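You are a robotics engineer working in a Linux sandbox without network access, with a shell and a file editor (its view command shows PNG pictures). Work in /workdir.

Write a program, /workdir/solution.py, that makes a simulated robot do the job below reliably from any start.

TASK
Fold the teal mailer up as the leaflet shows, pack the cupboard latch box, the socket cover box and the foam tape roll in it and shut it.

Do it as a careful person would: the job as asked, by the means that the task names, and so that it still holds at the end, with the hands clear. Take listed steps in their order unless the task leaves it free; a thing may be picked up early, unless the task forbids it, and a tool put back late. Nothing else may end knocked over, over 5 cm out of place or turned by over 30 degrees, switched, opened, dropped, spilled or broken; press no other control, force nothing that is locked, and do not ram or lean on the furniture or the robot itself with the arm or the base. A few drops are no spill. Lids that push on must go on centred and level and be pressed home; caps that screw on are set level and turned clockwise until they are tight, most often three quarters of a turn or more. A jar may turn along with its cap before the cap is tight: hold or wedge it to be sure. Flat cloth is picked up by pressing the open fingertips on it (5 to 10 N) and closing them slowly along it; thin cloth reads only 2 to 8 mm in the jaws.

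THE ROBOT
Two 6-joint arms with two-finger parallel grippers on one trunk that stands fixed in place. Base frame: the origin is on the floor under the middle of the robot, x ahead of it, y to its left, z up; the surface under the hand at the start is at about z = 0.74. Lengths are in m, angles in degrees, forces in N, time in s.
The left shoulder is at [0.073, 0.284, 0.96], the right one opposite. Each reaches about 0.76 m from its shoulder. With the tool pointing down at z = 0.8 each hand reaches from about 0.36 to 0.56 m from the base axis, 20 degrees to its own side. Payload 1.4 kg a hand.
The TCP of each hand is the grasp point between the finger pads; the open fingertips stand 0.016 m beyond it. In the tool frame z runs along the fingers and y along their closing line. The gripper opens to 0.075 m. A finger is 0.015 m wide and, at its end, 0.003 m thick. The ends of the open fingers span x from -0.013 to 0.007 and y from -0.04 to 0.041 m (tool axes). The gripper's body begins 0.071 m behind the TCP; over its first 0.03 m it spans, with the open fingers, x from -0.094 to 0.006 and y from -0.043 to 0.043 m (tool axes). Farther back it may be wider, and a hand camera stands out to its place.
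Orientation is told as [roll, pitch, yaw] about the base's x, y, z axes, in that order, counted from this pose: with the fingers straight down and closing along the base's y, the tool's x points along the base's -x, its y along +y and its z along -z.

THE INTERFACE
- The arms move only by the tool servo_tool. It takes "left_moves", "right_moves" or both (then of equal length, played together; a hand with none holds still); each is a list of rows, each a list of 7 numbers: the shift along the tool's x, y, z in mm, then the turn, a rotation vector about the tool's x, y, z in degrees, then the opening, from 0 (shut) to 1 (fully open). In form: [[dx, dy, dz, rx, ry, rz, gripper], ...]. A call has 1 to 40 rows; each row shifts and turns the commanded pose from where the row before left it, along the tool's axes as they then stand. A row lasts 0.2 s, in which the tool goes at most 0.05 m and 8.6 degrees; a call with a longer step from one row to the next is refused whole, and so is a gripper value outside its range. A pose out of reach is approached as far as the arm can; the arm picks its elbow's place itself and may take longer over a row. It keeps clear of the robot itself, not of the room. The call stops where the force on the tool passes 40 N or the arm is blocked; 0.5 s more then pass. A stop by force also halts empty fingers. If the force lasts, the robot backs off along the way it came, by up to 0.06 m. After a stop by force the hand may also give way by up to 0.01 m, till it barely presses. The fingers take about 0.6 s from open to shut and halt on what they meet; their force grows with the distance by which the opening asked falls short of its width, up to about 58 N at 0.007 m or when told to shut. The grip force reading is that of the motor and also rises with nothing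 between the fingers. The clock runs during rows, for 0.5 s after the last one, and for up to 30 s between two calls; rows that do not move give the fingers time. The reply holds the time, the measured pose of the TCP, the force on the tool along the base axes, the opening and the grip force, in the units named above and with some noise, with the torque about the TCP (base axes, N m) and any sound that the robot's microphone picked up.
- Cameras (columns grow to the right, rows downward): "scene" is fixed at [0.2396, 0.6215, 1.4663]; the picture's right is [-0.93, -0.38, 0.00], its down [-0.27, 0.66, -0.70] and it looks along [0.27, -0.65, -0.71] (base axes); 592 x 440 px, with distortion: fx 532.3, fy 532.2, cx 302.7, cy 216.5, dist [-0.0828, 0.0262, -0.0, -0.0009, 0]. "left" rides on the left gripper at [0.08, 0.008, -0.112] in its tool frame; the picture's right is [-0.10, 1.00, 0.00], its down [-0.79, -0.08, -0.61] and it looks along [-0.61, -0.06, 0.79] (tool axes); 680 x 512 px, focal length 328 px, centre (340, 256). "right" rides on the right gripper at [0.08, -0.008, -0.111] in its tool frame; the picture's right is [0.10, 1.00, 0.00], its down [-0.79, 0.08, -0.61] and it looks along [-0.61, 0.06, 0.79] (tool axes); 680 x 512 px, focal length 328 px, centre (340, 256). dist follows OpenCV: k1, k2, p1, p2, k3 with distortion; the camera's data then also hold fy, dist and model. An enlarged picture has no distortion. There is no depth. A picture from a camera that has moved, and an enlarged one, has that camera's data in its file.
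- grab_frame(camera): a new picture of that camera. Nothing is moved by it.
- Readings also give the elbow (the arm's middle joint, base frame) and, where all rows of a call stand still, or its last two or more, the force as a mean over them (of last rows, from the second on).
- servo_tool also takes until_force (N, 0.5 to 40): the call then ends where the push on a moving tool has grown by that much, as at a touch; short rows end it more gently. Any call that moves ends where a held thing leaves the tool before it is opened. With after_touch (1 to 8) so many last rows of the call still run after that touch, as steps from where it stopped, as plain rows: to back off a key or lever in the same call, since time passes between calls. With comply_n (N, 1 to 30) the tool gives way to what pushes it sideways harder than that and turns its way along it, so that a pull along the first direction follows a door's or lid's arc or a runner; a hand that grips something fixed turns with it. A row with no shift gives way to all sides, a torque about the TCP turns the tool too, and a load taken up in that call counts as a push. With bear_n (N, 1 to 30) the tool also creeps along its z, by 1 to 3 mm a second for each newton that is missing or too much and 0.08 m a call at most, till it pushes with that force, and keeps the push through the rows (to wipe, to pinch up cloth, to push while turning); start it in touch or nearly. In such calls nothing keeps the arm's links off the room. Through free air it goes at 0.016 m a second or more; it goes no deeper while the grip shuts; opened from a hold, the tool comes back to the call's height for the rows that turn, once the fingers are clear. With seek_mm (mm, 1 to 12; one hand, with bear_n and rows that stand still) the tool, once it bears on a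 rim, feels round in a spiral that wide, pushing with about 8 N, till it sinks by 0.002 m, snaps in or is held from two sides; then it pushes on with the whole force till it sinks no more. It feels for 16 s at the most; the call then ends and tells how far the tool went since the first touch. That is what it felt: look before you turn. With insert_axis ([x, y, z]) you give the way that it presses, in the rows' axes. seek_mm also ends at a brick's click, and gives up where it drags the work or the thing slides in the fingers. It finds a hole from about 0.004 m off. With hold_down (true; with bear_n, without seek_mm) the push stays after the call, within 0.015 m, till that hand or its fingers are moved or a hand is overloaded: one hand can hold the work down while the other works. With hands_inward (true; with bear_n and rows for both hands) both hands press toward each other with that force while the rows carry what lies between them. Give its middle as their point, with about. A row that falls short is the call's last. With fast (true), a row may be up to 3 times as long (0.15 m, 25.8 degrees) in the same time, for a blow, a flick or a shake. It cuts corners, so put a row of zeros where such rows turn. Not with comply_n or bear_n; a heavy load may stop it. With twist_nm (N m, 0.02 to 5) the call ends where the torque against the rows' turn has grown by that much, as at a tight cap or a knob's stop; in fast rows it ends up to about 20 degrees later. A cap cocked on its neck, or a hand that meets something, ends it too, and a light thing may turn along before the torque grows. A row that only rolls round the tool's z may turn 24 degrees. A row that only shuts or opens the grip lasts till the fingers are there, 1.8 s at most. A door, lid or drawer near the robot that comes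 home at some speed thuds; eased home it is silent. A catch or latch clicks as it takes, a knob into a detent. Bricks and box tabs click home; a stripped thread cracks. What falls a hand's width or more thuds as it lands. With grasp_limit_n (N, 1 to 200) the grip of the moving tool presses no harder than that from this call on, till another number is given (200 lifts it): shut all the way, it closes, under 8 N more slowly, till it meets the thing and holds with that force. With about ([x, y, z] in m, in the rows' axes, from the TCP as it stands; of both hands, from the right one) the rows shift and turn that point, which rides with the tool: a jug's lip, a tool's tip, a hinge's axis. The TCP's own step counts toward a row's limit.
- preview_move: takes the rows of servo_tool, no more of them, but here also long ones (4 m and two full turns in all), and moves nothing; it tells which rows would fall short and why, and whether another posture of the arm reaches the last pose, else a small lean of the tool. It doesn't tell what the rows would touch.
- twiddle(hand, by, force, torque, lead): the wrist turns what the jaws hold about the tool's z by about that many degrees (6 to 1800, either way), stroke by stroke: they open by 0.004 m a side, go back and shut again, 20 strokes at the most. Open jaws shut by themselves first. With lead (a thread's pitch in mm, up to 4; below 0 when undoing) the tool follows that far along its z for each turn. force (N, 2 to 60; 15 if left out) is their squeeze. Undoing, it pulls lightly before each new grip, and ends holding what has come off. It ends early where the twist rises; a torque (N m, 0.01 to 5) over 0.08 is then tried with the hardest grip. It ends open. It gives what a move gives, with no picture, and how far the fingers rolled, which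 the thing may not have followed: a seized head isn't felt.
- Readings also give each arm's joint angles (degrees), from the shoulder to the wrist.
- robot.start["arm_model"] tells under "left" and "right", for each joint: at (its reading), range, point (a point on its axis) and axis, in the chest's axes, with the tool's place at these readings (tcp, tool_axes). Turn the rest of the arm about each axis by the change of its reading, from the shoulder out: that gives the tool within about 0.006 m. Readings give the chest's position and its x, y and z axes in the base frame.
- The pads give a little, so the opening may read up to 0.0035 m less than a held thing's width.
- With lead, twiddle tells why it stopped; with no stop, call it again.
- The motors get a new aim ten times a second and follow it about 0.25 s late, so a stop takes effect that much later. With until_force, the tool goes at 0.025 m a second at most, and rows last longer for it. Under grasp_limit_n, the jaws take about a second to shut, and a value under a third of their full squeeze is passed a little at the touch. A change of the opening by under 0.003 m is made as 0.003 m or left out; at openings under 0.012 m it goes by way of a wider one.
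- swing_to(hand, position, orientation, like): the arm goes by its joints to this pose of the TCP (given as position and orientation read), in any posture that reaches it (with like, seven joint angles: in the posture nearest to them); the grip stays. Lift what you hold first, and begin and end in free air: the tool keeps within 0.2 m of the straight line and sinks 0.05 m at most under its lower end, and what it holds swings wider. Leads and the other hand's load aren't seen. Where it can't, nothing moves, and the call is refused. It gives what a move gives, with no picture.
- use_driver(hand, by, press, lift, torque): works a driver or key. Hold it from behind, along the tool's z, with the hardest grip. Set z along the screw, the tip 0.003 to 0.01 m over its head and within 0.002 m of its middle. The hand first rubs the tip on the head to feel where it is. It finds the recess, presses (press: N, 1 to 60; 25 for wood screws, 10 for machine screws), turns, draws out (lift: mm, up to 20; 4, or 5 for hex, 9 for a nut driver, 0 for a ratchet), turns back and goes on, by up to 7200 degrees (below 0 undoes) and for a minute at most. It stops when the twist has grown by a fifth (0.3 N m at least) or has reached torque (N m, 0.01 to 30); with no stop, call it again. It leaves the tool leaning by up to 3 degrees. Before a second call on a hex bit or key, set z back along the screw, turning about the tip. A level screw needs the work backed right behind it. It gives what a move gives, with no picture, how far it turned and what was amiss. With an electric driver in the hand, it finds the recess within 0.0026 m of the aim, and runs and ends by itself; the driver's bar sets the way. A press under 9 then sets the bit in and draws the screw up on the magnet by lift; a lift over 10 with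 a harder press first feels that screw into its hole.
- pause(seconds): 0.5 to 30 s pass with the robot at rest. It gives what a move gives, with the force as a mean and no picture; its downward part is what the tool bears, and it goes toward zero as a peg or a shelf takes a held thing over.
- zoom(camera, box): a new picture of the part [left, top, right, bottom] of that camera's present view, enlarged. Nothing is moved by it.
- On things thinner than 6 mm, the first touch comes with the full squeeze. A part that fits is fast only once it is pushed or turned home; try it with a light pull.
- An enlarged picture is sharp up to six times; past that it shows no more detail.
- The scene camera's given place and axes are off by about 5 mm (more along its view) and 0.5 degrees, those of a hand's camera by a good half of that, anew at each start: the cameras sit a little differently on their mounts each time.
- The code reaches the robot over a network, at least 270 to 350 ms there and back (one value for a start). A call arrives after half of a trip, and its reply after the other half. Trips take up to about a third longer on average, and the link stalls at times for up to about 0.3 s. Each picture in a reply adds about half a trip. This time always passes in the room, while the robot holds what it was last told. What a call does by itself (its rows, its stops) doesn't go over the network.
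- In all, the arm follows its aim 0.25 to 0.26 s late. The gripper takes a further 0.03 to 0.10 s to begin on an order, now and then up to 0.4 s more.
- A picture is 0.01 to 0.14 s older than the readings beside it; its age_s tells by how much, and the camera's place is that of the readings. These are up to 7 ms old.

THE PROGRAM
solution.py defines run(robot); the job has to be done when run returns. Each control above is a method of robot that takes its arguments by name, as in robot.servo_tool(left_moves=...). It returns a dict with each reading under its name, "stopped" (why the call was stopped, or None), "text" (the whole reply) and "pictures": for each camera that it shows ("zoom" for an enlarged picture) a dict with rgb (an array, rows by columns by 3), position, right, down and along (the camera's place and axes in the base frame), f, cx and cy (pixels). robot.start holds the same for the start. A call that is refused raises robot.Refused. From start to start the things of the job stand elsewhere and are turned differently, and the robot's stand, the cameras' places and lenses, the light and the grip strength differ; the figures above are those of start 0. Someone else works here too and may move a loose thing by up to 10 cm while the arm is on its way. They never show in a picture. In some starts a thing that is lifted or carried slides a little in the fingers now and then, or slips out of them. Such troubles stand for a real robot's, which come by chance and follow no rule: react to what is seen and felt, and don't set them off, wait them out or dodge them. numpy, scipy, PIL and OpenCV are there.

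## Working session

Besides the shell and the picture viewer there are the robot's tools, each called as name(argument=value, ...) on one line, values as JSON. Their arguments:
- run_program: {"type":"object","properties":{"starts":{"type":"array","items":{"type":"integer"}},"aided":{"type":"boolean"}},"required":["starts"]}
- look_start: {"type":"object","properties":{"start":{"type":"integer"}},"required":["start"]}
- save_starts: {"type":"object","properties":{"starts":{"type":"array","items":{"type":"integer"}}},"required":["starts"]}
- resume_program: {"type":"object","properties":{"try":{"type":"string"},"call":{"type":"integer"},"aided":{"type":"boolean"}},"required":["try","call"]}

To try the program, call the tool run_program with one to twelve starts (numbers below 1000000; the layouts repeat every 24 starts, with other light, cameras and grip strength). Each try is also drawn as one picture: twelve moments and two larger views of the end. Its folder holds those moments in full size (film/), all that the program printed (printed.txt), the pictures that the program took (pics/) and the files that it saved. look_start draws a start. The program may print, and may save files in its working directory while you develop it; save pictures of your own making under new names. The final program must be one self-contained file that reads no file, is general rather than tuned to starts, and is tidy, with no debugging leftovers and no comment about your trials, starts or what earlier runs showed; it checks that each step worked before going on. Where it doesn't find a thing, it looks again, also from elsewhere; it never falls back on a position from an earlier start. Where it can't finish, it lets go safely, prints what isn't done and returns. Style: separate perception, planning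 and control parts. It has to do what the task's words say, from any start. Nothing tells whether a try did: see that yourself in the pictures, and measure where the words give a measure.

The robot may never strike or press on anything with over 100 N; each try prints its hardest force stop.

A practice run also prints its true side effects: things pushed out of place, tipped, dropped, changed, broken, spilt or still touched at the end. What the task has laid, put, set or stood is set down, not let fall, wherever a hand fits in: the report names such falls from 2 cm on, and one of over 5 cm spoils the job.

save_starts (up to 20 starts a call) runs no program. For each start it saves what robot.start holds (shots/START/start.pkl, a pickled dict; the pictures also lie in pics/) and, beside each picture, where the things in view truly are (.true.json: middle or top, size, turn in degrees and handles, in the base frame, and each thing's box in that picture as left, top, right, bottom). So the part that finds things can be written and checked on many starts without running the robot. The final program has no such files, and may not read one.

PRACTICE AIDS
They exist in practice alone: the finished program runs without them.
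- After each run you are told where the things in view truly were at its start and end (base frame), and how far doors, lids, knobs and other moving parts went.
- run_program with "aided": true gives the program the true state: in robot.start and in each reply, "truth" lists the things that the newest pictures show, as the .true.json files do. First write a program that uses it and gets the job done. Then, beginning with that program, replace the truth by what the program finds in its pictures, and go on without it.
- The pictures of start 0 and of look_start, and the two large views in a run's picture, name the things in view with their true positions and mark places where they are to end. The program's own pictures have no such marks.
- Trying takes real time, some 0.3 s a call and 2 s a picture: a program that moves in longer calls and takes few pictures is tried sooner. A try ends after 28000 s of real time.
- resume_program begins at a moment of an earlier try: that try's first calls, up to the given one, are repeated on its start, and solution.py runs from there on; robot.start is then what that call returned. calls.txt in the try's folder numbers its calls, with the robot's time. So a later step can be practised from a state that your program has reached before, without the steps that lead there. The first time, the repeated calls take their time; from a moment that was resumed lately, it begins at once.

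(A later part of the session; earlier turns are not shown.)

```bash
cd /workdir && cat src/moves.py && cat dev/e2.py
```

```text
# ======================================================================= planning: the folding moves
# Paths are in the mailer's frame and written for the left hand.

FRONT, SIDE, BACK = 90.0, 0.0, -90.0  # yaws at which the hand's closing line points outward
FLAT = Mailer([0, 0, 0])
ROLLED_BEFORE = 62.0  # a side strip whose two outer creases are bent by more in all has been rolled and has sprung back


def moved_by(point, shift):
    return Waypoint(shifted(point.tool, shift), opening=point.opening)


def on_panel(mailer, name, point):
    """A point of the flat blank as it is carried by its panel, and the normal of the panel's inner face."""
    frame = mailer.local[PANEL[name]]
    return apply(frame, point), frame[:3, 2]


class Stroke:
    """The outer fingertip at work in an upright plane through the mailer, pointing inward by tilt."""

    def __init__(self, yaw, aside, tilt, opening=0.0):
        self.plane, self.aside, self.rotation, self.opening = turn("z", yaw), aside, lean(0, -tilt), opening

    def at(self, out, height, inward=0.0, down=0.0):
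        tool = pose(self.plane) @ fingertip((self.aside, out, height), self.rotation, self.opening / 2)
        return Waypoint(tool, self.plane @ (0, -inward, -down), self.opening)

    def arc(self, hinge, radius, angle, onward=0.0, squeeze=0.0, down=0.0):
        """On a panel that is folded up by angle, pushing it onward and toward its hinge."""
        cos, sin = cos_sin(angle)
        return self.at(hinge + radius * cos, radius * sin, squeeze * cos + onward * sin, squeeze * sin - onward * cos + down)


def base_hold(spot, rotation, force):
    over, on = fingertip((*spot, 15), rotation), fingertip((*spot, 2), rotation)
    return [Waypoint(backed(over, 105), opening=0), Waypoint(over), Waypoint(on), Waypoint(on, (0, 0, -force))]


def top_hold():
    over, near, on = (fingertip((-15, 87.5, z), turn("z", 10) @ lean(0, -55)) for z in (95, 82, 76))
    return [Waypoint(shifted(over, (0, 62, 25)), opening=0), Waypoint(over), Waypoint(near), Waypoint(on), Waypoint(on, (0, -3, -20))]


HOLDS = {"from the lid's side": base_hold((12, 25), lean(-90, -15, -28), 24),
         "from the front": base_hold((-18, -15), lean(90, 10, 20), 20),
         "inside": base_hold((7, 38), turn("x", -8) @ lean(0, 0, 31), 26),
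         "on the side wall": top_hold()}


def lift_front(aside):
    """The front wall's edge rides up on a finger pad that is pressed against it: way in, lift, way out."""
    pad, under = Stroke(FRONT, aside, 14, 40), Stroke(FRONT, aside, 35, 40)
    return ([pad.at(138, 60), pad.at(138, 10)],
            [pad.at(137, 0, 0, 5), pad.at(126, 0, 0, 5), pad.at(124, 0, 8, 5), pad.at(121, 0, 16, 5), pad.at(121, 0, 16)]
            + [pad.arc(HALF_X, 67, angle, min(5, 0.27 * angle) + 1.5, 16) for angle in (10, 18, 26, 36)],
            [pad.at(113, 36), pad.at(140, 30), under.at(142, 15)])


def hook_front():
    under = Stroke(FRONT, -30, 35, 40)
    return ([under.at(142, 15), under.at(140, 2), under.at(120, 2)]
            + [under.arc(HALF_X, 60, angle, min(3, 0.2 * angle)) for angle in (12, 30, 45, 60)]
            + [under.arc(HALF_X, 60, 40), under.at(135, 40)])


def fold_front():
    tip = Stroke(FRONT, -25, 48)
    return ([tip.at(140, 30), tip.at(135, 10)]
            + [tip.arc(HALF_X, 58, angle, min(3.5, 0.1 * angle)) for angle in np.linspace(10, 130, 9)],
            [tip.arc(HALF_X, 60, angle) for angle in (110, 90, 65)] + [tip.at(120, 70), tip.at(110, 130)])


def lift_edge(yaw, aside, hinge, edge, squeeze, top):
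    """The same for a long run of panels; it ends with the shut fingers before the lifted edge."""
    pad, tip = Stroke(yaw, aside, 12, 40), Stroke(yaw, aside, 55)
    radius = edge - hinge - 2.5
    cos, sin = cos_sin(top)
    return ([pad.at(edge + 12, 60), pad.at(edge + 12, 10)],
            [pad.at(edge + 11, 0, 0, 5), pad.at(edge, 0, 0, 5), pad.at(edge - 1, 0, squeeze + 2, 5), pad.at(edge - 1, 0, squeeze)]
            + [pad.arc(hinge, radius - 0.3 * angle, angle, 1.5, squeeze) for angle in np.linspace(5, top, 5)],
            [pad.at(hinge + radius * cos + 10, radius * sin - 12), pad.at(edge + 24, radius * sin - 20), tip.at(edge + 24, 30)])


def lift_lid(aside):
    return lift_edge(BACK, aside, HALF_X, LID_END, 7, 29)


def lift_strip(aside):
    return lift_edge(SIDE, aside, HALF_Y, STRIP_END, 6, 25)


def swing_lid():
    """The lid goes up by its flap, which bends the back wall so far that the fingers can get behind it: swing, way out."""
    tip, low = Stroke(BACK, -10, 55), Stroke(BACK, -10, 70)
    return ([tip.at(320, 30), tip.at(312, 7), tip.at(290, 7)] + [tip.arc(HALF_X, 224, angle, 1) for angle in range(5, 96, 10)],
            [tip.arc(HALF_X, 224, angle) for angle in (80, 60, 42)] + [low.at(215, 70)])


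def fold_back():
    """At the end the lid comes to lie on the arm that holds the base, which takes the bend out of its crease: fold, way out."""
    low = Stroke(BACK, -10, 70)
    return ([low.at(215, 70), low.at(135, 32)]
            + [low.arc(HALF_X, 58, angle, min(3.5, 0.1 * (angle - 30))) for angle in (35, 50, 65, 80, 95, 110, 122)],
            [low.arc(HALF_X, 58, 105), low.arc(HALF_X, 58, 85), low.at(105, 45)])


def overfold(yaw, top):
    """One wall is bent far inward while the other hand braces the wall opposite.

    Each part is the path of this hand and of the other: way in, both walls inward, this one alone, way out.
    """
    this, steep, that = Stroke(yaw, -10, 70), Stroke(yaw, -10, 63), Stroke(-yaw, -10, 70)
    return [[[tip.at(105, 45)] for tip in (this, that)],
            [[tip.arc(HALF_X, 58, angle, min(3.5, 0.07 * (angle - 60))) for angle in (70, 85, 100, 115, 128)] for tip in (this, that)],
            [[this.arc(HALF_X, 58, 128, 2, down=3)] * 4 + [steep.arc(HALF_X, 58, a, 2, down=8 + (a - 140) / 6) for a in (140, 152, top)],
             [that.arc(HALF_X, radius, angle) for radius, angle in ((58, 110), (50, 90), (40, 70), (40, 45))]],
            [[this.arc(HALF_X, 58, 130, 1)] + [this.arc(HALF_X, 58, angle) for angle in (110, 90, 70)] + [this.at(105, 45)],
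             [that.arc(HALF_X, 40, 45), that.arc(HALF_X, 50, 60)] + [that.arc(HALF_X, 58, 60)] * 2 + [that.at(105, 45)]]]


def wall_pinches(mailer):
    """Tool poses on the front wall, for either hand."""
    return [fingertip(on_panel(mailer, "front", (-96, -28 * sign, CARD / 2))[0], lean(90 * sign, 0, 90 - mailer["front"]))
            for sign in (1, -1)]


def fold_ear(mailer, wall, top):
    """Way in, fold, way out."""
    name, front = f"left {wall} ear", wall == "front"

    def at(angle, force=0.0, off=0.0):
        point, normal = on_panel(mailer.but({name: angle}), name, (-74 if front else 74, 131, -4 - off))
        point[2] = np.interp(angle, (30, 90, 147), (19, 24, 20))
        yaw = np.interp(angle, (0, 90, 145), (10, 15, 22) if front else (3, 18, 35))
        return Waypoint(fingertip(point, turn("z", yaw) @ lean(0, -62)), force * normal, 0)

    first = min(0, mailer[name])
    start = at(first, off=25 if front else 14)
    return ([moved_by(start, (0, 55, 25)), start],
            [at(angle, min(2.7, 0.15 * (angle - first))) for angle in np.linspace(first, top, 11)],
            [at(angle) for angle in (top - 20, top - 40, 85)] + [moved_by(at(70), (0, 30, 5)), moved_by(at(70), (0, 70, 25))])


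def straighten(mailer, wall):
    """A nudge from behind, under the lid's wing, that stands the front or the back wall upright: way in, nudge, way out."""
    sign, yaw, tilt, height = (-1, 15, 60, 48) if wall == "front" else (1, 10, 74, 41)
    clear = 24 + (56 if wall == "front" else 80) * np.tan(np.radians(min(38, 90 - mailer[wall])))

    def at(off, y, lift=0.0, push=0.0):
        rotation = turn("z", np.interp(off, (20, 50), (yaw, yaw if wall == "back" else 0))) @ lean(0, -tilt)
        return Waypoint(fingertip((sign * (HALF_X + off), y, height + lift), rotation), (-sign * push * 48 / height, 0, 0), 0)

    return [at(clear + 5, 150, 15), at(clear, 80)], [at(22, 80, push=1), at(7.5, 80, push=3)], [at(32, 80), at(37, 150, 15)]


def on_strip(outer, rolled, radius, height):
    top = min(0.7 * rolled, 88)
    folds = {"left outer": outer, "left top": top, "left inner": rolled - top}
    return on_panel(FLAT.but(folds), "left inner", (0, 173.2 + radius, height))


def swing_strip(slope):
    """The jaws take the edge, which stands at a slope over the hinge, and swing the strip up taut: way in, swing, way out."""
    def at(angle, opening, radius=134, pull=0.0):
        cos, sin = cos_sin(angle)
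        rotation = turn("x", -min(62, 90 - angle)) @ lean(0, 0, 18)
        tool = fingertip((-12, HALF_Y + radius * cos, radius * sin), rotation, opening / 2)
        return Waypoint(tool, (0, pull * cos, pull * sin), opening)

    under, taken = max(3, slope - 8), max(26, slope + 2)
    return ([at(under + 7, 45, 180), at(under - 0.5, 45, 165), at(under, 45), at((under + taken) / 2, 45), at(taken, 12)],
            [at(angle, 0, pull=np.interp(angle, (40, 80), (5, 1.5))) for angle in np.linspace(taken + 2, 86, 8)],
            [at(angle, 0) for angle in (70, 55)] + [at(50, 30), at(48, 30, 185)])


def raise_strip(outer):
    """From under the slanting strip until the outer wall stands; the jaws open on the way."""
    def at(angle, radius=13, force=2.0):
        tilt, opening = np.interp(angle, (40, 60, 88), (60, 55, 45)), np.interp(angle, (50, 88), (0, 60))
        point, normal = on_strip(angle, 0, radius, -3)
        return Waypoint(fingertip(point, turn("x", -tilt) @ lean(0, 0, angle / 6), -opening / 2), force * normal, opening)

    first = min(outer - 16, 40)
    return [at(first, 100, 0), at(first, force=0)] + [at(angle) for angle in (30, 40, 50, 60, 70, 80, 88) if angle > first]


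def rolling(rolled, loose):
    """The inner finger has rolled the strip so far over and down; the outer one comes to lie on the outer wall.

    The finger begins close to the creases, so that the first of them is the first to give way.
    """
    tilt = np.interp(rolled, (0, 40, 90, 120, 150, 175), (45, 42, 32, 18, 8, 0))
    radius = np.interp(rolled, (0, 40, 60, 100, 150), (13, 16, 25, 44, 52))
    point, normal = on_strip(91, rolled, radius, -1)
    point[0] = np.interp(rolled, (100, 160), (0, 26))
    outside = HALF_Y + CARD / 2 + min(loose, np.interp(rolled, (40, 70, 100, 130, 170, 180), (40, 20, 5, 2, 0, -1.4)))
    opening = min(OPEN, (outside - point[1]) / cos_sin(tilt)[0])
    rotation = turn("x", -tilt) @ lean(0, 0, np.interp(rolled, (0, 90, 160), (15, 33, 42)))
    return Waypoint(fingertip(point, rotation, -opening / 2), 130 / (radius + 7) * normal * (0, rolled < 100, 1), opening)


def roll_strip(rolled):
    """A strip that has been rolled before has soft creases; the outer finger then stays on its wall all the way."""
    begun, loose = (0, 40) if rolled < ROLLED_BEFORE else (min(max(55, rolled - 25), 90), 1)
    return [rolling(angle, loose) for angle in (0, 20, 40, 55, *range(70, 181, 10)) if angle >= begun]


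def straddle_strip(outer):
    """The open fingers go astride a strip that has sprung back, and the outer one stands its wall up again."""
    def at(angle, force):
        point, normal = on_panel(FLAT.but({"left outer": angle}), "left outer", (0, HALF_Y + 62, 0))
        rotation = turn("x", -np.interp(angle, (50, 91), (66, 52))) @ lean(0, 0, np.interp(angle, (50, 91), (12, 22)))
        return Waypoint(fingertip(point, rotation, OPEN / 2), force * normal, OPEN)

    first = at(outer - 10, 0)
    return [first._replace(tool=backed(first.tool, 70)), first] + [at(angle, 2) for angle in np.linspace(outer, 91, 5)]


def press_strip(opening, force=0.0, above=0.0):
    """The jaws guide the rolled wall while the edge of the palm bears on its top."""
    rotation = lean(0, 0, 42)
    tool = pose(rotation, (-36, HALF_Y + CARD / 2 - opening / 2, WALL + CARD + above) - rotation @ PALM_EDGE)
    return Waypoint(tool, (0, 0, -force), opening, PALM_EDGE)


def packing_path(level):
    """A thing that is held squarely goes in from the side, clear of the lid, and down onto a level: way in, lowering."""
    def at(x, y, z):
        return Waypoint(fingertip((x, y, z + GRASP_HEIGHT), lean(-90, 0, 3)))

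    return ([at(-25, 150, 105), at(-15, 0, 95), at(2, 0, 85)],
            [at(2, 0, level + 10), at(2, 0, level), at(2, 0, level)._replace(push=(0, 0, -2))])


OVER_TRAY = Waypoint(fingertip((-8, 20, 95), lean(-90, 0, 3)))


def lid_frame(mailer, angle=None):
    """Takes points of the lid as it stands upright on the upright back wall to where they are."""
    mailer = mailer if angle is None else mailer.but({"lid": angle})
    return mailer.local[PANEL["lid"]] @ inverse(FLAT.but({"back": 90}).local[PANEL["lid"]])


FLAP_HINGE = np.array([HALF_X, 0, CARD / 2 + WALL + LID])


def lid_pinch(mailer):
    return lid_frame(mailer) @ fingertip((HALF_X, 62, 148), lean(90, -52))


def flap_pinch(mailer):
    return lid_frame(mailer) @ about(FLAP_HINGE, "y", -mailer["flap"]) @ fingertip(FLAP_HINGE + (0, 58, 42), lean(90, -55))


def behind_flap(mailer, angle, off=0.0):
    """The shut fingers behind the tuck flap, with a push of 1 N."""
    frame, (cos, sin) = lid_frame(mailer), cos_sin(angle)
    off += CARD / 2 + 14 * np.tan(np.radians(max(0, 30 - angle)))
    point = apply(frame, FLAP_HINGE + (off * cos - 52 * sin, 25, 52 * cos + off * sin))
    return Waypoint(fingertip(point, lean(0, 0, 35), 0, np.interp(angle, (60, 130), (6, 3))), frame[:3, :3] @ (-cos, 0, -sin), 0)


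def fold_wing(mailer, top):
    """One finger sweeps the wing round; the other then closes on the lid's back: way in, fold, way out."""
    frame = lid_frame(mailer)

    def at(angle, force=0.0, off=0.0):
        cos, sin = cos_sin(angle)
        off += CARD / 2 + 18 * np.tan(np.radians(max(0, 20 - angle)))
        x = HALF_X - 46 * sin + off * cos + np.interp(angle, (70, 110), (3, 0))
        opening = min(OPEN, HALF_X + 2 - x) if angle > 90 else OPEN
        tool = frame @ fingertip((x, 82.2 + 46 * cos + off * sin, 130), lean(90, -52), opening / 2, 4)
        return Waypoint(tool, frame[:3, :3] @ (-force * cos, -force * sin, 0), opening)

    return ([moved_by(at(0, off=15), (0, 50, 20)), at(0, off=15)],
            [at(angle, np.interp(angle, (0, 15, 100, 140), (0, 2.5, 2.5, 0))) for angle in (*range(0, 151, 15), 160, top)],
            [at(angle) for angle in (145, 130, 110, 90, 75)] + [moved_by(at(75), (0, 60, 25))])


def astride_lid(mailer, lid, flap, force, opening=None):
    """One finger bends the flap inward with that force; the other lies on the lid's back unless the opening is given."""
    frame, (cos, sin) = lid_frame(mailer, lid), cos_sin(flap)
    pitch = np.interp(lid, (5, 35, 60), (3, 8, 26))
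    rotation = lean(-90, -np.interp(lid + mailer["back"], (85, 100, 128), (42, 24, 5)), pitch)
    point = apply(frame, FLAP_HINGE + (CARD / 2 * cos - 47 * sin, -10, 47 * cos + CARD / 2 * sin))
    push = frame[:3, :3] @ (-force * cos, 0, -force * sin)
    if opening is None:
        opening = (apply(frame, FLAP_HINGE + (CARD / 2, 0, 0)) - point) @ frame[:3, 0] / (rotation[:, 1] @ frame[:3, 0]) + 2
        push = push - frame[:3, 0] * np.interp(lid, (10, 30), (0.5, 1.5))
    return Waypoint(fingertip(point, rotation, -opening / 2 - np.interp(flap + lid - pitch, (80, 110), (3, 0)), 5), push, opening)


def open_lid(mailer, goal):
    """The shut fingers reach under the flap from the side and bend the lid back: way in, bend, way out."""
    def at(lid, y, off, force=0.0):
        frame = lid_frame(mailer, lid) @ about(FLAP_HINGE, "y", -mailer["flap"])
        rotation = turn("z", np.interp(lid, (0, 30), (15, 0))) @ lean(0, -np.interp(lid, (10, 50), (50, 70)))
        return Waypoint(fingertip(apply(frame, FLAP_HINGE + (-off, y, 22)), rotation), force * frame[:3, 0], 0)

    now, after = mailer["lid"], min(mailer["lid"], 30)
    return ([moved_by(at(now, 150, 22), (0, 0, 25)), at(now, 95, 22), at(now, 62, 22)],
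            [at(lid, 62, 5, 1.5) for lid in np.linspace(now, goal, 6)],
            [at(lid, 62, 18) for lid in np.linspace(goal, after, 3)] + [at(after, 95, 22), moved_by(at(after, 150, 22), (0, 0, 25))])


def on_lid(mailer, lid, radius):
    """The rear finger on the lid's back, with a push of 1 N."""
    frame = lid_frame(mailer, lid)
    rotation = lean(-90, -5, np.interp(lid, (62, 66, 76, 90), (26, 15, 2, -4)))
    return Waypoint(fingertip(apply(frame, (HALF_X + CARD / 2, -10, CARD / 2 + WALL + radius)), rotation, 32.5, 5), -frame[:3, 0], 65)
_play = Bench.play
def play(self, paths, *a, **k):
    h = list(paths)[0]
    _play(self, paths, *a, **k)
    if MOCK: return
    label = f'n{ROBOT.n} w={self.rig[h].width:.1f}/{self.rig[h].opening:.0f} P={np.linalg.norm(self.rig[h].push):.0f} tip={apply(inverse(self.mailer.place) @ self.rig[h].tool, FINGERTIPS).round()}'
    if STEP in (9, 10) and (paths[h][-1].contact == PALM_EDGE or SKIPPED and h not in self.holds):
        if self.rig.clicks < 2 * (STEP - 8): peek(h, label, [f'{h} {p}' for p in ('outer', 'top', 'inner', 'front ear', 'back ear')] + ['front', 'back', 'lid'])
    elif STEP == 14 and h not in self.holds: peek(h, label, ['lid', 'flap', 'left wing', 'right wing', 'front', 'back'])
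Bench.play = play
SKIP = {(0.455, -0.051): 9, (0.295, -0.092): 10, (0.385, 0.077): 9}; SKIPPED = []; WHERE = None
_lock = SideWall.lock
def lock(self):
    if WHERE == STEP and not SKIPPED:
        SKIPPED.append(1); say('SKIP lock', loud=True)
        self.rig.grip(self.hand, 40); self.rig.move({self.hand: [backed(self.rig[self.hand].aim, 110)]}, step=15)
    else: _lock(self)
SideWall.lock = lock
def run(robot):
    global WHERE
    c = [t['centre'][:2] for t in robot.start.get('truth', []) if t['name'] == 'teal mailer']
    WHERE = next((s for p, s in SKIP.items() if c and np.linalg.norm(np.subtract(c[0], p)) < 0.004), None)
    steps(robot)
```

```bash
cd /workdir && sed -n 335,572p src/job.py
```

```text
                near = np.all(np.less(gap(self.rig[hand].aim, backed(item.place @ grasp, height)), tolerance))
                return near and can_grasp(self.rig[hand], item.place @ grasp)

            if abs(item.place[1, 3]) < 250:
                self.bench.clear(other(hand))
            self.rig.travel(hand, backed(item.place @ grasp, 70), OPEN)
            if still_there(70, (18, 10)):
                self.rig.move({hand: [backed(item.place @ grasp, 24)]}, step=15)
                if still_there(24, (10, 8)):
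                    return hand, grasp
                self.withdraw(hand)
        raise Trouble(f"the {item.name} cannot be located")

    def withdraw(self, hand):
        """Draw a hand that is low over the table back along its fingers."""
        tool = self.rig[hand].aim
        if tool[2, 3] < TABLE_Z + 65:
            self.rig.move({hand: [backed(tool, TABLE_Z + 90 - tool[2, 3])]}, step=20)

    def pick(self, item, hand, grasp):
        tool = self.taken_at = item.place @ grasp
        self.rig.move({hand: [tool]}, step=8)
        if not item.size[1] - 12 < self.rig.grip(hand, 0, 14 if item.round else 25) < item.size[1] + 6:
            raise Trouble(f"the {item.name} is not in the fingers")
        self.rig[hand].load = apply(inverse(grasp), item.hull)
        self.rig.move({hand: [shifted(tool, (0, 0, 40))]}, step=15)
        self.check_grip(item, hand)

    def check_grip(self, item, hand):
        if self.rig[hand].width < item.size[1] - 12:
            raise Trouble(f"the {item.name} has slipped out of the fingers")

    def release(self, hand, opening):
        self.rig.grip(hand, opening)
        self.rig[hand].load = np.zeros((0, 3))

    def set_down(self, hand, tool):
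        self.rig.move({hand: [shifted(tool, (0, 0, 10)), tool, Waypoint(tool, (0, 0, -2))]}, step=12)
        self.release(hand, OPEN)
        self.rig.move({hand: [tool, backed(tool, 70)]}, step=25)

    def park(self, item):
        hand, grasp = self.hover(item, loose=True)
        place = parking_place(self.rig[hand], item, grasp, self.others(item), self.room)
        self.pick(item, hand, grasp)
        self.rig.travel(hand, shifted(place @ grasp, (0, 0, 40)))
        self.check_grip(item, hand)
        item.place = place
        self.set_down(hand, place @ grasp)
        if not self.sight(item, hand, 90):
            raise Trouble(f"the {item.name} is not where it was set down")

    def empty_hands(self, item):
        """After a mishap: a thing that is still held goes back to where it was taken."""
        for hand in HANDS:
            arm = self.rig[hand]
            if len(arm.load) and arm.width > item.size[1] - 12:
                self.rig.travel(hand, shifted(self.taken_at, (0, 0, 40)))
                self.set_down(hand, self.taken_at)
            elif len(arm.load) or arm.tool[2, 3] < TABLE_Z + 65:
                self.release(hand, max(arm.width, item.size[1] + 8))
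                self.withdraw(hand)

    def set_aside(self, item):
        for _ in range(4):
            if np.abs(apply(item.place, item.hull)[:, 1]).min() > 420 and self.grasp_for(item, loose=False) is not None:
                return
            try:
                return self.park(item)
            except Trouble:
                self.empty_hands(item)
                self.survey.search(item)
        raise Trouble(f"could not set the {item.name} aside")

    def clear_table(self):
        """The outermost thing goes first, until the blank has room to be turned and folded."""
        for item in sorted(self.items, key=lambda item: -abs(item.place[1, 3])):
            self.set_aside(item)

    def put_in(self, item, level):
        bench = self.bench
        if self.grasp_for(item, loose=False) is None:
            self.park(item)
        hand, grasp = self.hover(item, loose=False)
        self.pick(item, hand, grasp)
        way_in, lowering = packing_path(level)
        bench.clear(other(hand))
        bench.go(hand, way_in[0])
        self.check_grip(item, hand)
        bench.look(hand)
        bench.play({hand: way_in[1:]}, step=20)
        self.check_grip(item, hand)
        bench.play({hand: lowering}, step=10, rest=1)
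        self.release(hand, item.size[1] + 8)
        bench.play({hand: [lowering[1]] + way_in[:0:-1]}, step=15)

    def is_inside(self, item, level):
        """Whether a look into the tray shows the thing there."""
        hand, before = self.hand_for(item), item.place
        self.bench.clear(other(hand))
        self.bench.go(hand, OVER_TRAY)
        item.place = self.room.mailer.place @ pose(turn("z", 90), (0, 0, level))
        inside = self.sight(item, hand, 70) and np.all(np.abs(apply(inverse(self.room.mailer.place), item.place[:3, 3])[:2]) < (40, 70))
        if not inside:
            item.place = before
        return inside

    def pack(self):
        """The things are stacked in the middle, where the wings and the flap will not meet them."""
        self.bench.clear()
        for item in self.items[len(self.packed):]:
            level = CARD + sum(thing.size[2] for thing in self.packed)
            for _ in range(4):
                try:
                    self.bench.centre()
                    self.put_in(item, level)
                except Trouble:
                    self.empty_hands(item)
                    self.bench.recover()
                if self.is_inside(item, level):
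                    break
                self.survey.search(item)
            else:
                raise Trouble(f"could not pack the {item.name}")
            self.packed.append(item)


class Folder:
    """The leaflet's steps up to the open tray."""

    def __init__(self, bench):
        self.bench, self.rig, self.room = bench, bench.rig, bench.room
        self.overfolded = set()

    @property
    def mailer(self):
        return self.room.mailer

    @property
    def lid_hand(self):
        """The hand on the lid's side while the mailer lies sideways."""
        return "left" if wrap(self.mailer["yaw"]) > 0 else "right"

    def lay_sideways(self, items):
        """With the lid to one side, each hand has room behind one of the long walls."""
        bench, planner = self.bench, PushPlanner(self.rig.arms, self.room.table, items)

        def push(_):
            hand, path, expected = planner.next_push(self.mailer.place)
            bench.clear(other(hand))
            self.rig.travel(hand, path[0].tool, 0)
            self.rig.move({hand: path[1:]}, step=13)
            self.room.mailer = self.mailer.at(expected)
            bench.look(hand)

        bench.clear()
        bench.look("left", least=3)
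        bench.ensure("turn the blank", lambda: off_sideways(self.mailer["x"] + 1j * self.mailer["y"], self.mailer["yaw"], self.room.table) < 1,
                     push, tries=30)

    def edge_height(self, name, point):
        return on_panel(self.mailer, name, (*point, 0))[0][2]

    def raise_front(self):
        bench, holder = self.bench, self.lid_hand
        hand = other(holder)

        def advance(attempt):
            bench.hold(holder, "from the lid's side")
            if self.mailer["front"] < 4:
                way_in, lift, way_out = lift_front(-30 - 8 * (attempt % 3))
                bench.approach(hand, way_in[0])
                bench.play({hand: way_in}, step=20)
                bench.expect({"front": (0, 9, 35)})
                bench.play({hand: lift, holder: [stay(0, 0, -24)] * 3 + [stay(-9, 0, -24)]}, step=6)
                bench.play({hand: way_out, holder: [stay(0, 0, -18)]}, step=12)
            else:
                hook, (fold, way_out) = hook_front(), fold_front()
                bench.go(hand, hook[0])
                bench.expect({"front": (0, 77, 100)})
                bench.play({hand: hook}, step=10)
                bench.play({hand: fold}, step=12)
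                self.rig.wait(6)
                bench.play({hand: way_out}, step=18)
            bench.look(hand)

        bench.ensure("raise the front wall", lambda: self.mailer["front"] > 58, advance, tries=8)

    def work_place(self, y, yaw):
        """As far out as the hands like it, if the table's edge and the leaflet allow."""
        table, reaches = self.room.table, np.arange(WORK_X, 369, -5)
        free = [x for x in reaches if table.leaflet_distance(np.array([x, y, TABLE_Z])) > STRIP_END + 25]
        return on_table(max(table.front + 68, free[0] if free else reaches[-1]), y, yaw)

    def raise_back(self):
        bench, hand = self.bench, self.lid_hand
        bench.carry(self.work_place(-30 * SIDES[hand], 93 * SIDES[hand]), 30, 7)

        def advance(attempt):
            bench.hold(other(hand), "from the front")
            if self.edge_height("flap", (LID_END, 0)) < 11:
                way_in, lift, way_out = lift_lid(-10 + 12 * (attempt % 3))
                bench.approach(hand, way_in[0])
                bench.play({hand: way_in}, step=20)
                bench.expect({"back": (0, 4, 25), "lid": (0, 2, 25)})
                bench.play({hand: lift}, step=8, rest=3)
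                bench.play({hand: way_out}, step=18)
            else:
                if self.mailer["back"] < 30:
                    swing, way_out = swing_lid()
                    bench.go(hand, swing[0])
                    bench.expect({"back": (0, 45, 90), "lid": (-5, 9, 70), "flap": (-5, 0, 25)})
                    bench.play({hand: swing}, step=16, rest=10)
                    bench.play({hand: way_out}, step=20)
                fold, way_out = fold_back()
                bench.go(hand, fold[0])
                bench.expect({"back": (0, 58, 90)})
                bench.play({hand: fold}, step=12)
                self.rig.wait(6)
                bench.play({hand: way_out}, step=14)
            bench.look(hand)

        bench.ensure("raise the back wall", lambda: self.mailer["back"] > 48, advance, tries=8)

    def set_wall(self, wall, hand, yaw):
        """Bend a wall far enough over that it springs back to nearly upright."""
        bench, hands = self.bench, (hand, other(hand))
        way_in, both, alone, way_out = (dict(zip(hands, part)) for part in overfold(yaw, 161))

        def bend(_):
            bench.carry(self.work_place(-30 * SIDES[self.lid_hand], 93 * SIDES[self.lid_hand]), 50, 12)
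            for each in hands:
                if gap(self.rig[each].aim, bench.placed(each, way_in[each][0]).tool)[0] > 30:
                    bench.go(each, way_in[each][0]._replace(tool=backed(way_in[each][0].tool, 50)))
            bench.play(way_in, step=20)
            bench.expect({"back": (50, 84, 100), "front": (50, 84 if wall == "front" else 78, 100)})
            bench.creased.update(f"{side} {wall} ear" for side in SIDES)
            bench.play(both, step=10)
```

```bash
cd /workdir && ls runs/069_start11 | head -30; sed -n 1,5p runs/069_start11/calls.txt; grep -n -i "click" runs/069_start11/calls.txt runs/069_start23/calls.txt | head; grep -n "click" runs/069_start*/log.txt | head -50
```

```text
calls.txt
ck_1.pkl
ck_2.pkl
ck_3.pkl
ck_4.pkl
ck_5.pkl
ck_6.pkl
ck_7.pkl
ck_8.pkl
ck_9.pkl
film
film.png
log.pkl
log.txt
pics
printed.txt
solution.py
1 0.2 s preview_move
2 3.1 s servo_tool
3 3.4 s preview_move
4 4.9 s servo_tool
5 5.2 s grab_frame
runs/069_start0/log.txt:90:752   ~ 490 heard: click, click
runs/069_start0/log.txt:108:847   ~ 554 heard: click, click
runs/069_start13/log.txt:116:929   ~ 593 heard: click, click
runs/069_start13/log.txt:136:1047   ~ 668 heard: click, click
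runs/069_start16/log.txt:92:777   ~ 493 heard: click, click
runs/069_start16/log.txt:111:878   ~ 561 heard: click, click
runs/069_start19/log.txt:92:805   ~ 506 heard: click, click
runs/069_start19/log.txt:107:889   ~ 563 heard: click, click
runs/069_start21/log.txt:107:942   ~ 552 heard: click, click
runs/069_start21/log.txt:126:1046   ~ 618 heard: click, click
runs/069_start3/log.txt:136:923   ~ 594 heard: click, click
runs/069_start3/log.txt:175:1072   ~ 699 heard: click, click
runs/069_start5/log.txt:95:856   ~ 508 heard: click, click
runs/069_start5/log.txt:116:964   ~ 579 heard: click, click
runs/069_start7/log.txt:99:816   ~ 494 heard: click, click
runs/069_start7/log.txt:122:926   ~ 568 heard: click, click
runs/069_start8/log.txt:88:884   ~ 509 heard: click, click
runs/069_start8/log.txt:106:987   ~ 574 heard: click, click
```

```bash
cd /workdir && cat /tmp/side.py; python3 /tmp/side.py 069 2>&1 | cut -c1-170 | head -150
```

```text
import sys,re,glob
for d in sorted(glob.glob(f'runs/{sys.argv[1]}_start*'),key=lambda s:int(s.split('start')[1])):
    L=open(d+'/log.txt').read().split('\n'); on=False
    for l in L:
        if '== 9' in l or '== 10' in l: on=True; print(f"\ns{d.split('start')[1]} {'L' if '== 9' in l else 'R'}:",end=' '); first=True; continue
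        if '== 11' in l: on=False
        if not on: continue
        m=re.search(r'peek v\d+ n(\d+) w=(\S+) P=(\d+) tip=\[.*?\] (.*)',l)
        if m:
            v=dict(x.split('=') for x in m[4].split()); g=lambda k:next((v[x] for x in v if x[1:]==k),'?')
            if first: print(f"n{m[1]} f{v.get('front')} b{v.get('back')}",end=' '); first=False
            print(f"[{m[2]} P{m[3]} T{g('T')} I{g('I')}]",end=' ')
        elif 'click' in l: print('CLICK'*l.count('click'),end=' ')
        elif 'TROUBLE' in l: print('TROUBLE',l.split('TROUBLE')[1][:5],l[40:100]); on=False

s0 L: TROUBLE  436  hand): the force on the tool passed its limit at 40 N

s0 R: n542 f88.2 b88.1 [18.4/7 P0 T75.1 I95.9] [22.0/22 P0 T69.2 I109.7] [9.7/6 P0 T72.6 I107.6] CLICKCLICK 
s3 L: n488 f85.3 b85.3 [21.0/7 P0 T87.9 I77.5] [75.0/75 P2 T50.3 I39.3] TROUBLE  501   hand): the force on the tool passed its limit at 40 N

s3 R: n637 f89.1 b88.0 [0.0/0 P0 T88.0 I91.4] [40.0/40 P0 T-0.1 I-0.1] [40.3/40 P6 T32.3 I23.3] [0.0/0 P0 T13.2 I8.7] [12.3/12 P0 T19.5 I12.6] [2.5/0 P1 T11.0 I5.2] [30.5
s5 L: n494 f85.2 b83.0 [9.0/7 P0 T68.9 I111.1] [12.2/12 P0 T69.4 I107.6] [12.2/12 P26 T69.6 I107.5] [8.5/3 P26 T70.7 I109.4] CLICKCLICK 
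s5 R: n559 f88.2 b88.2 [17.7/7 P0 T71.4 I102.3] [22.0/22 P0 T69.2 I109.6] [9.8/6 P0 T69.9 I110.1] [12.9/12 P0 T69.1 I109.6] [12.9/12 P26 T69.5 I109.2] CLICKCLICK 
s7 L: TROUBLE  440  hand): the force on the tool passed its limit at 40 N

s7 R: n546 f88.3 b88.3 [16.6/7 P0 T69.5 I110.6] [21.0/21 P0 T69.3 I109.5] [8.8/6 P0 T68.4 I111.6] [12.2/12 P0 T69.2 I108.0] [12.2/12 P26 T69.5 I107.8] [8.6/3 P26 T75.9 I1
s8 L: n495 f85.2 b82.9 [8.9/7 P0 T69.4 I110.6] [12.0/12 P0 T69.2 I109.6] [12.0/12 P26 T69.5 I109.3] [8.6/3 P26 T72.4 I107.8] CLICKCLICK 
s8 R: n560 f88.4 b88.2 [9.0/7 P0 T69.2 I110.8] [12.2/12 P0 T69.2 I107.8] [12.2/12 P26 T69.0 I108.0] [8.6/3 P26 T75.7 I104.5] CLICKCLICK 
s11 L: TROUBLE  511  hand): the force on the tool passed its limit at 40 N

s13 L: TROUBLE  563  hand): the force on the tool passed its limit at 40 N

s13 R: n645 f88.3 b88.2 [19.5/7 P0 T71.8 I101.0] [45.1/45 P0 T78.2 I101.1] [9.1/7 P0 T78.9 I101.3] CLICKCLICK 
s15 L: n504 f84.3 b83.6 [9.0/7 P0 T69.4 I110.7] [74.9/75 P2 T47.8 I60.5] TROUBLE  517   hand): the force on the tool passed its limit at 40 N

s16 L: n468 f85.3 b84.4 [16.1/7 P0 T69.7 I105.2] [19.9/20 P0 T69.3 I109.6] [9.5/6 P0 T68.4 I111.6] TROUBLE  478  hand): the force on the tool passed its limit at 40 N

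s16 R: n549 f88.2 b88.2 [19.1/7 P0 T78.1 I92.2] [22.6/23 P0 T69.9 I106.1] [9.2/6 P0 T72.2 I108.0] CLICKCLICK 
s19 L: n492 f84.7 b82.3 [9.2/7 P0 T69.3 I110.7] [11.7/12 P0 T69.2 I109.7] [11.8/12 P26 T69.4 I109.5] [8.9/3 P26 T71.7 I108.4] CLICKCLICK 
s19 R: n557 f88.3 bNone [18.3/7 P0 T71.6 I102.2] [22.1/22 P0 T78.0 I101.3] CLICKCLICK 
s21 L: TROUBLE  498  hand): the force on the tool passed its limit at 40 N

s21 R: n604 f88.3 bNone [9.2/7 P0 T69.9 I110.1] [12.2/12 P0 T69.3 I109.5] [12.2/12 P26 T69.2 I109.5] [8.8/3 P26 T77.9 I102.4] CLICKCLICK 
s23 L: n502 f83.5 b81.7 [8.9/7 P0 T68.7 I111.3] [11.8/12 P0 T69.4 I108.0] [11.8/12 P26 T69.5 I108.0] [8.9/3 P26 T70.0 I110.0] [11.8/12 P26 T69.5 I109.4] [11.8/12 P0 T68.8
```

```bash
cd /workdir && sed -n '/== 9/,$p' runs/069_start23/log.txt | cut -c1-200 | head -70
```

```text
733 == 9 roll the left side wall
745 look#35 n445 l2 0.2s [407.   1.   1.] back=82
756 look#36 n455 l2 0.2s [407.   1.   0.] front=84
759   lag 457 r at [  8. -40.   2.] short by [9. 5. 7.]
762 look#37 n460 l1 0.1s [405.   1.   0.] 
781 look#38 n471 l3 2.1s [406.   0.   1.] LO=0 LI=13 ERR LI=7 LT=-5
796 look#39 n483 l2 0.2s [407.   1.   1.] back=82 ERR LT=-5 LI=5
808   grip left 2.4
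815   lag 492 l at [-12. 103. 134.] short by [-6. -9. -6.]
818 look#40 n496 l2 0.2s [407.   1.   1.] LO=38 ERR LI=4 LT=-6
834   peek v112 n502 w=8.9/7 P=0 tip=[26. 90. 25.] LO=90.0 LT=68.7 LI=111.3 LFE=89.5 LBE=89.5 front=83.5 back=81.7
838   peek v113 n506 w=11.8/12 P=0 tip=[27. 89. 22.] LO=89.8 LT=69.4 LI=108.0 LFE=89.5 LBE=89.5 front=83.5 back=81.7
843   peek v114 n510 w=11.8/12 P=26 tip=[20. 93. 13.] LO=90.0 LT=69.5 LI=108.0 LFE=89.5 LBE=89.5 front=83.5 back=81.7
846   peek v115 n514 w=8.9/3 P=26 tip=[20. 94. 13.] LO=90.0 LT=70.0 LI=110.0 LFE=89.5 LBE=89.5 front=83.5 back=81.7
850   peek v116 n518 w=11.8/12 P=26 tip=[20. 92. 13.] LO=89.9 LT=69.5 LI=109.4 LFE=89.5 LBE=89.5 front=83.5 back=81.7
855   peek v117 n522 w=11.8/12 P=0 tip=[29. 89. 22.] LO=90.2 LT=68.8 LI=110.0 LFE=89.8 LBE=89.8 front=83.5 back=81.7
863   peek v118 n526 w=8.6/3 P=0 tip=[29. 91. 23.] LO=89.9 LT=69.7 LI=110.3 LFE=89.5 LBE=89.5 front=83.4 back=81.7
867   peek v119 n530 w=8.6/3 P=18 tip=[26. 91. 20.] LO=89.9 LT=69.8 LI=110.2 LFE=89.5 LBE=89.5 front=83.4 back=81.7
871   peek v120 n534 w=11.8/12 P=28 tip=[21. 93. 13.] LO=89.8 LT=69.5 LI=109.2 LFE=89.5 LBE=89.5 front=83.4 back=81.7
874   peek v121 n538 w=8.6/3 P=28 tip=[21. 94. 13.] LO=90.1 LT=72.1 LI=108.1 LFE=89.7 LBE=89.7 front=83.4 back=81.8
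878   peek v122 n542 w=13.9/14 P=28 tip=[20. 92. 11.] LO=89.7 LT=84.5 LI=95.8 LFE=89.5 LBE=90.0 front=87.9 back=82.6
882   peek v123 n545 w=13.9/14 P=0 tip=[29. 88. 21.] LO=89.9 LT=87.8 LI=92.1 LFE=89.5 LBE=90.3 front=87.9 back=87.9
885   peek v124 n549 w=10.8/12 P=0 tip=[29. 89. 21.] LO=90.3 LT=87.7 LI=92.1 LFE=90.0 LBE=90.3 front=88.0 back=87.9
890   peek v125 n553 w=10.8/12 P=26 tip=[22. 93. 13.] LO=90.2 LT=90.1 LI=90.2 LFE=90.0 LBE=90.0 front=88.0 back=87.9
898   peek v126 n557 w=8.9/3 P=26 tip=[22. 93. 14.] LO=89.9 LT=90.4 LI=90.1 LFE=89.5 LBE=89.5 front=88.0 back=88.0
902   peek v127 n561 w=11.8/12 P=26 tip=[23. 92. 13.] LO=89.6 LT=90.3 LI=89.1 LFE=89.5 LBE=89.5 front=88.0 back=88.0
907   peek v128 n565 w=12.0/12 P=0 tip=[29. 89. 20.] LO=89.8 LT=90.3 LI=89.1 LFE=89.5 LBE=89.5 front=88.0 back=88.0
915   peek v129 n569 w=8.9/3 P=0 tip=[30. 91. 21.] LO=89.6 LT=90.7 LI=89.6 LFE=89.5 LBE=89.5 front=88.1 back=88.0
920   peek v130 n573 w=8.9/3 P=18 tip=[27. 91. 18.] LO=89.6 LT=90.7 LI=89.7 LFE=89.5 LBE=89.5 front=88.1 back=88.0
924   peek v131 n577 w=12.0/12 P=28 tip=[21. 93. 11.] LO=89.6 LT=90.6 LI=88.9 LFE=89.5 LBE=89.5 front=88.1 back=88.0
932   peek v132 n581 w=8.9/3 P=28 tip=[22. 94. 12.] LO=90.0 LT=91.3 LI=89.1 LFE=89.5 LBE=89.5 front=88.1 back=88.1
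935   peek v133 n585 w=13.9/14 P=28 tip=[21. 92. 12.] LO=89.6 LT=91.1 LI=88.3 LFE=89.5 LBE=89.5 front=88.1 back=88.1
939   peek v134 n588 w=13.9/14 P=0 tip=[30. 87. 21.] LO=90.1 LT=91.1 LI=88.4 LFE=89.6 LBE=89.6 front=88.1 back=88.1
943   peek v135 n592 w=11.0/12 P=0 tip=[30. 89. 21.] LO=90.3 LT=91.0 LI=88.4 LFE=90.0 LBE=90.0 front=88.2 back=88.1
947   peek v136 n596 w=11.0/12 P=26 tip=[23. 93. 13.] LO=89.7 LT=91.0 LI=88.4 LFE=90.0 LBE=90.0 front=88.2 back=88.1
951   peek v137 n600 w=8.9/3 P=26 tip=[23. 93. 14.] LO=90.0 LT=91.8 LI=88.6 LFE=89.5 LBE=89.5 front=88.2 back=88.1
955   peek v138 n604 w=11.8/12 P=26 tip=[23. 91. 13.] LO=89.6 LT=91.6 LI=87.8 LFE=89.5 LBE=89.5 front=88.2 back=88.1
960   peek v139 n608 w=11.8/12 P=0 tip=[30. 89. 21.] LO=89.6 LT=91.6 LI=87.9 LFE=89.5 LBE=89.5 front=88.2 back=88.1
963   peek v140 n612 w=8.9/3 P=0 tip=[30. 91. 21.] LO=89.9 LT=92.0 LI=88.4 LFE=89.5 LBE=89.5 front=88.2 back=88.1
967   peek v141 n616 w=8.9/3 P=18 tip=[28. 91. 18.] LO=89.7 LT=92.0 LI=88.4 LFE=89.5 LBE=89.5 front=88.2 back=88.2
972   peek v142 n620 w=12.0/12 P=28 tip=[22. 93. 11.] LO=89.8 LT=91.8 LI=87.6 LFE=89.5 LBE=89.5 front=88.2 back=88.2
980   peek v143 n624 w=8.9/3 P=28 tip=[23. 94. 12.] LO=90.0 LT=92.7 LI=87.7 LFE=89.5 LBE=89.5 front=88.3 back=88.2
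983   peek v144 n628 w=13.9/14 P=28 tip=[22. 92. 11.] LO=89.6 LT=92.5 LI=87.0 LFE=89.5 LBE=89.5 front=88.3 back=88.2
987   peek v145 n631 w=13.9/14 P=0 tip=[31. 87. 21.] LO=90.1 LT=92.5 LI=86.9 LFE=89.7 LBE=89.7 front=88.3 back=88.2
996 look#41 n640 l3 2.7s [410.   1.   0.] LO=90 LT=92 LI=87 ERR LFE=10 LI=8 LBE=10
1006   peek v149 n646 w=8.9/7 P=0 tip=[28. 91. 28.] LO=89.9 LT=92.8 LI=87.6 LFE=89.5 LBE=89.5 front=88.3 back=88.3
1010   peek v150 n650 w=12.0/12 P=0 tip=[29. 89. 20.] LO=89.8 LT=91.6 LI=87.8 LFE=89.5 LBE=89.5 front=88.4 back=88.3
1015   peek v151 n654 w=12.0/12 P=26 tip=[23. 93. 14.] LO=89.6 LT=91.6 LI=87.8 LFE=89.5 LBE=89.5 front=88.4 back=88.3
1023   peek v152 n658 w=8.9/3 P=26 tip=[24. 94. 14.] LO=90.1 LT=92.5 LI=87.9 LFE=89.6 LBE=89.6 front=88.4 back=88.3
1027   peek v153 n662 w=11.8/12 P=26 tip=[23. 93. 13.] LO=89.6 LT=92.3 LI=87.2 LFE=89.5 LBE=89.5 front=88.4 back=88.3
1032   peek v154 n666 w=12.0/12 P=0 tip=[30. 89. 21.] LO=89.8 LT=92.3 LI=87.2 LFE=89.5 LBE=89.5 front=88.4 back=88.3
1040   peek v155 n670 w=8.9/3 P=0 tip=[31. 91. 21.] LO=89.9 LT=92.8 LI=87.6 LFE=89.5 LBE=89.5 front=88.4 back=88.3
1044   peek v156 n674 w=8.9/3 P=18 tip=[28. 91. 18.] LO=89.8 LT=92.8 LI=87.6 LFE=89.5 LBE=89.5 front=88.4 back=88.3
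1048   peek v157 n678 w=12.0/12 P=28 tip=[22. 94. 11.] LO=89.6 LT=92.5 LI=86.9 LFE=89.5 LBE=89.5 front=88.5 back=88.4
1056   peek v158 n682 w=8.9/3 P=28 tip=[22. 95. 11.] LO=90.0 LT=93.2 LI=87.2 LFE=89.6 LBE=89.6 front=88.5 back=88.4
1060   peek v159 n686 w=13.9/14 P=28 tip=[22. 92. 11.] LO=89.6 LT=93.0 LI=86.4 LFE=89.5 LBE=89.5 front=88.5 back=88.4
1063   peek v160 n689 w=13.9/14 P=0 tip=[30. 87. 21.] LO=89.9 LT=93.0 LI=86.4 LFE=89.5 LBE=89.5 front=88.5 back=88.4
1067   peek v161 n693 w=11.0/12 P=0 tip=[31. 90. 21.] LO=90.3 LT=93.0 LI=86.4 LFE=90.3 LBE=90.3 front=88.5 back=88.4
1072   peek v162 n697 w=11.0/12 P=26 tip=[24. 93. 13.] LO=89.7 LT=93.0 LI=86.5 LFE=90.2 LBE=90.2 front=88.5 back=88.4
1080   peek v163 n701 w=8.9/3 P=26 tip=[25. 94. 14.] LO=89.9 LT=93.6 LI=86.7 LFE=89.5 LBE=89.5 front=88.5 back=88.4
1084   peek v164 n705 w=12.0/12 P=26 tip=[24. 93. 13.] LO=89.6 LT=93.5 LI=86.0 LFE=89.5 LBE=89.5 front=88.5 back=88.4
1089   peek v165 n709 w=12.0/12 P=0 tip=[31. 90. 21.] LO=89.7 LT=93.4 LI=86.0 LFE=89.5 LBE=89.5 front=88.6 back=88.4
1097   peek v166 n713 w=8.9/3 P=0 tip=[31. 91. 21.] LO=89.7 LT=93.8 LI=86.6 LFE=89.5 LBE=89.5 front=88.6 back=88.5
1101   peek v167 n717 w=8.9/3 P=18 tip=[29. 92. 18.] LO=89.7 LT=93.8 LI=86.6 LFE=89.5 LBE=89.5 front=88.6 back=88.5
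1106   peek v168 n721 w=11.8/12 P=28 tip=[23. 94. 11.] LO=89.6 LT=93.6 LI=85.8 LFE=89.5 LBE=89.5 front=88.6 back=88.5
1114   peek v169 n725 w=8.9/3 P=28 tip=[23. 95. 11.] LO=89.8 LT=93.8 LI=86.6 LFE=89.5 LBE=89.5 front=88.6 back=88.5
1117   peek v170 n729 w=13.9/14 P=28 tip=[23. 92. 11.] LO=89.7 LT=93.6 LI=85.8 LFE=89.5 LBE=89.5 front=88.6 back=88.5
1121   peek v171 n732 w=13.9/14 P=0 tip=[32. 88. 21.] LO=89.9 LT=93.6 LI=85.8 LFE=89.6 LBE=89.6 front=88.6 back=88.5
1124   peek v172 n736 w=11.0/12 P=0 tip=[32. 90. 21.] LO=90.3 LT=93.6 LI=85.8 LFE=90.1 LBE=90.1 front=88.6 back=88.5
1129   peek v173 n740 w=11.0/12 P=26 tip=[24. 93. 12.] LO=90.0 LT=93.6 LI=85.8 LFE=90.1 LBE=90.1 front=88.6 back=88.5
```

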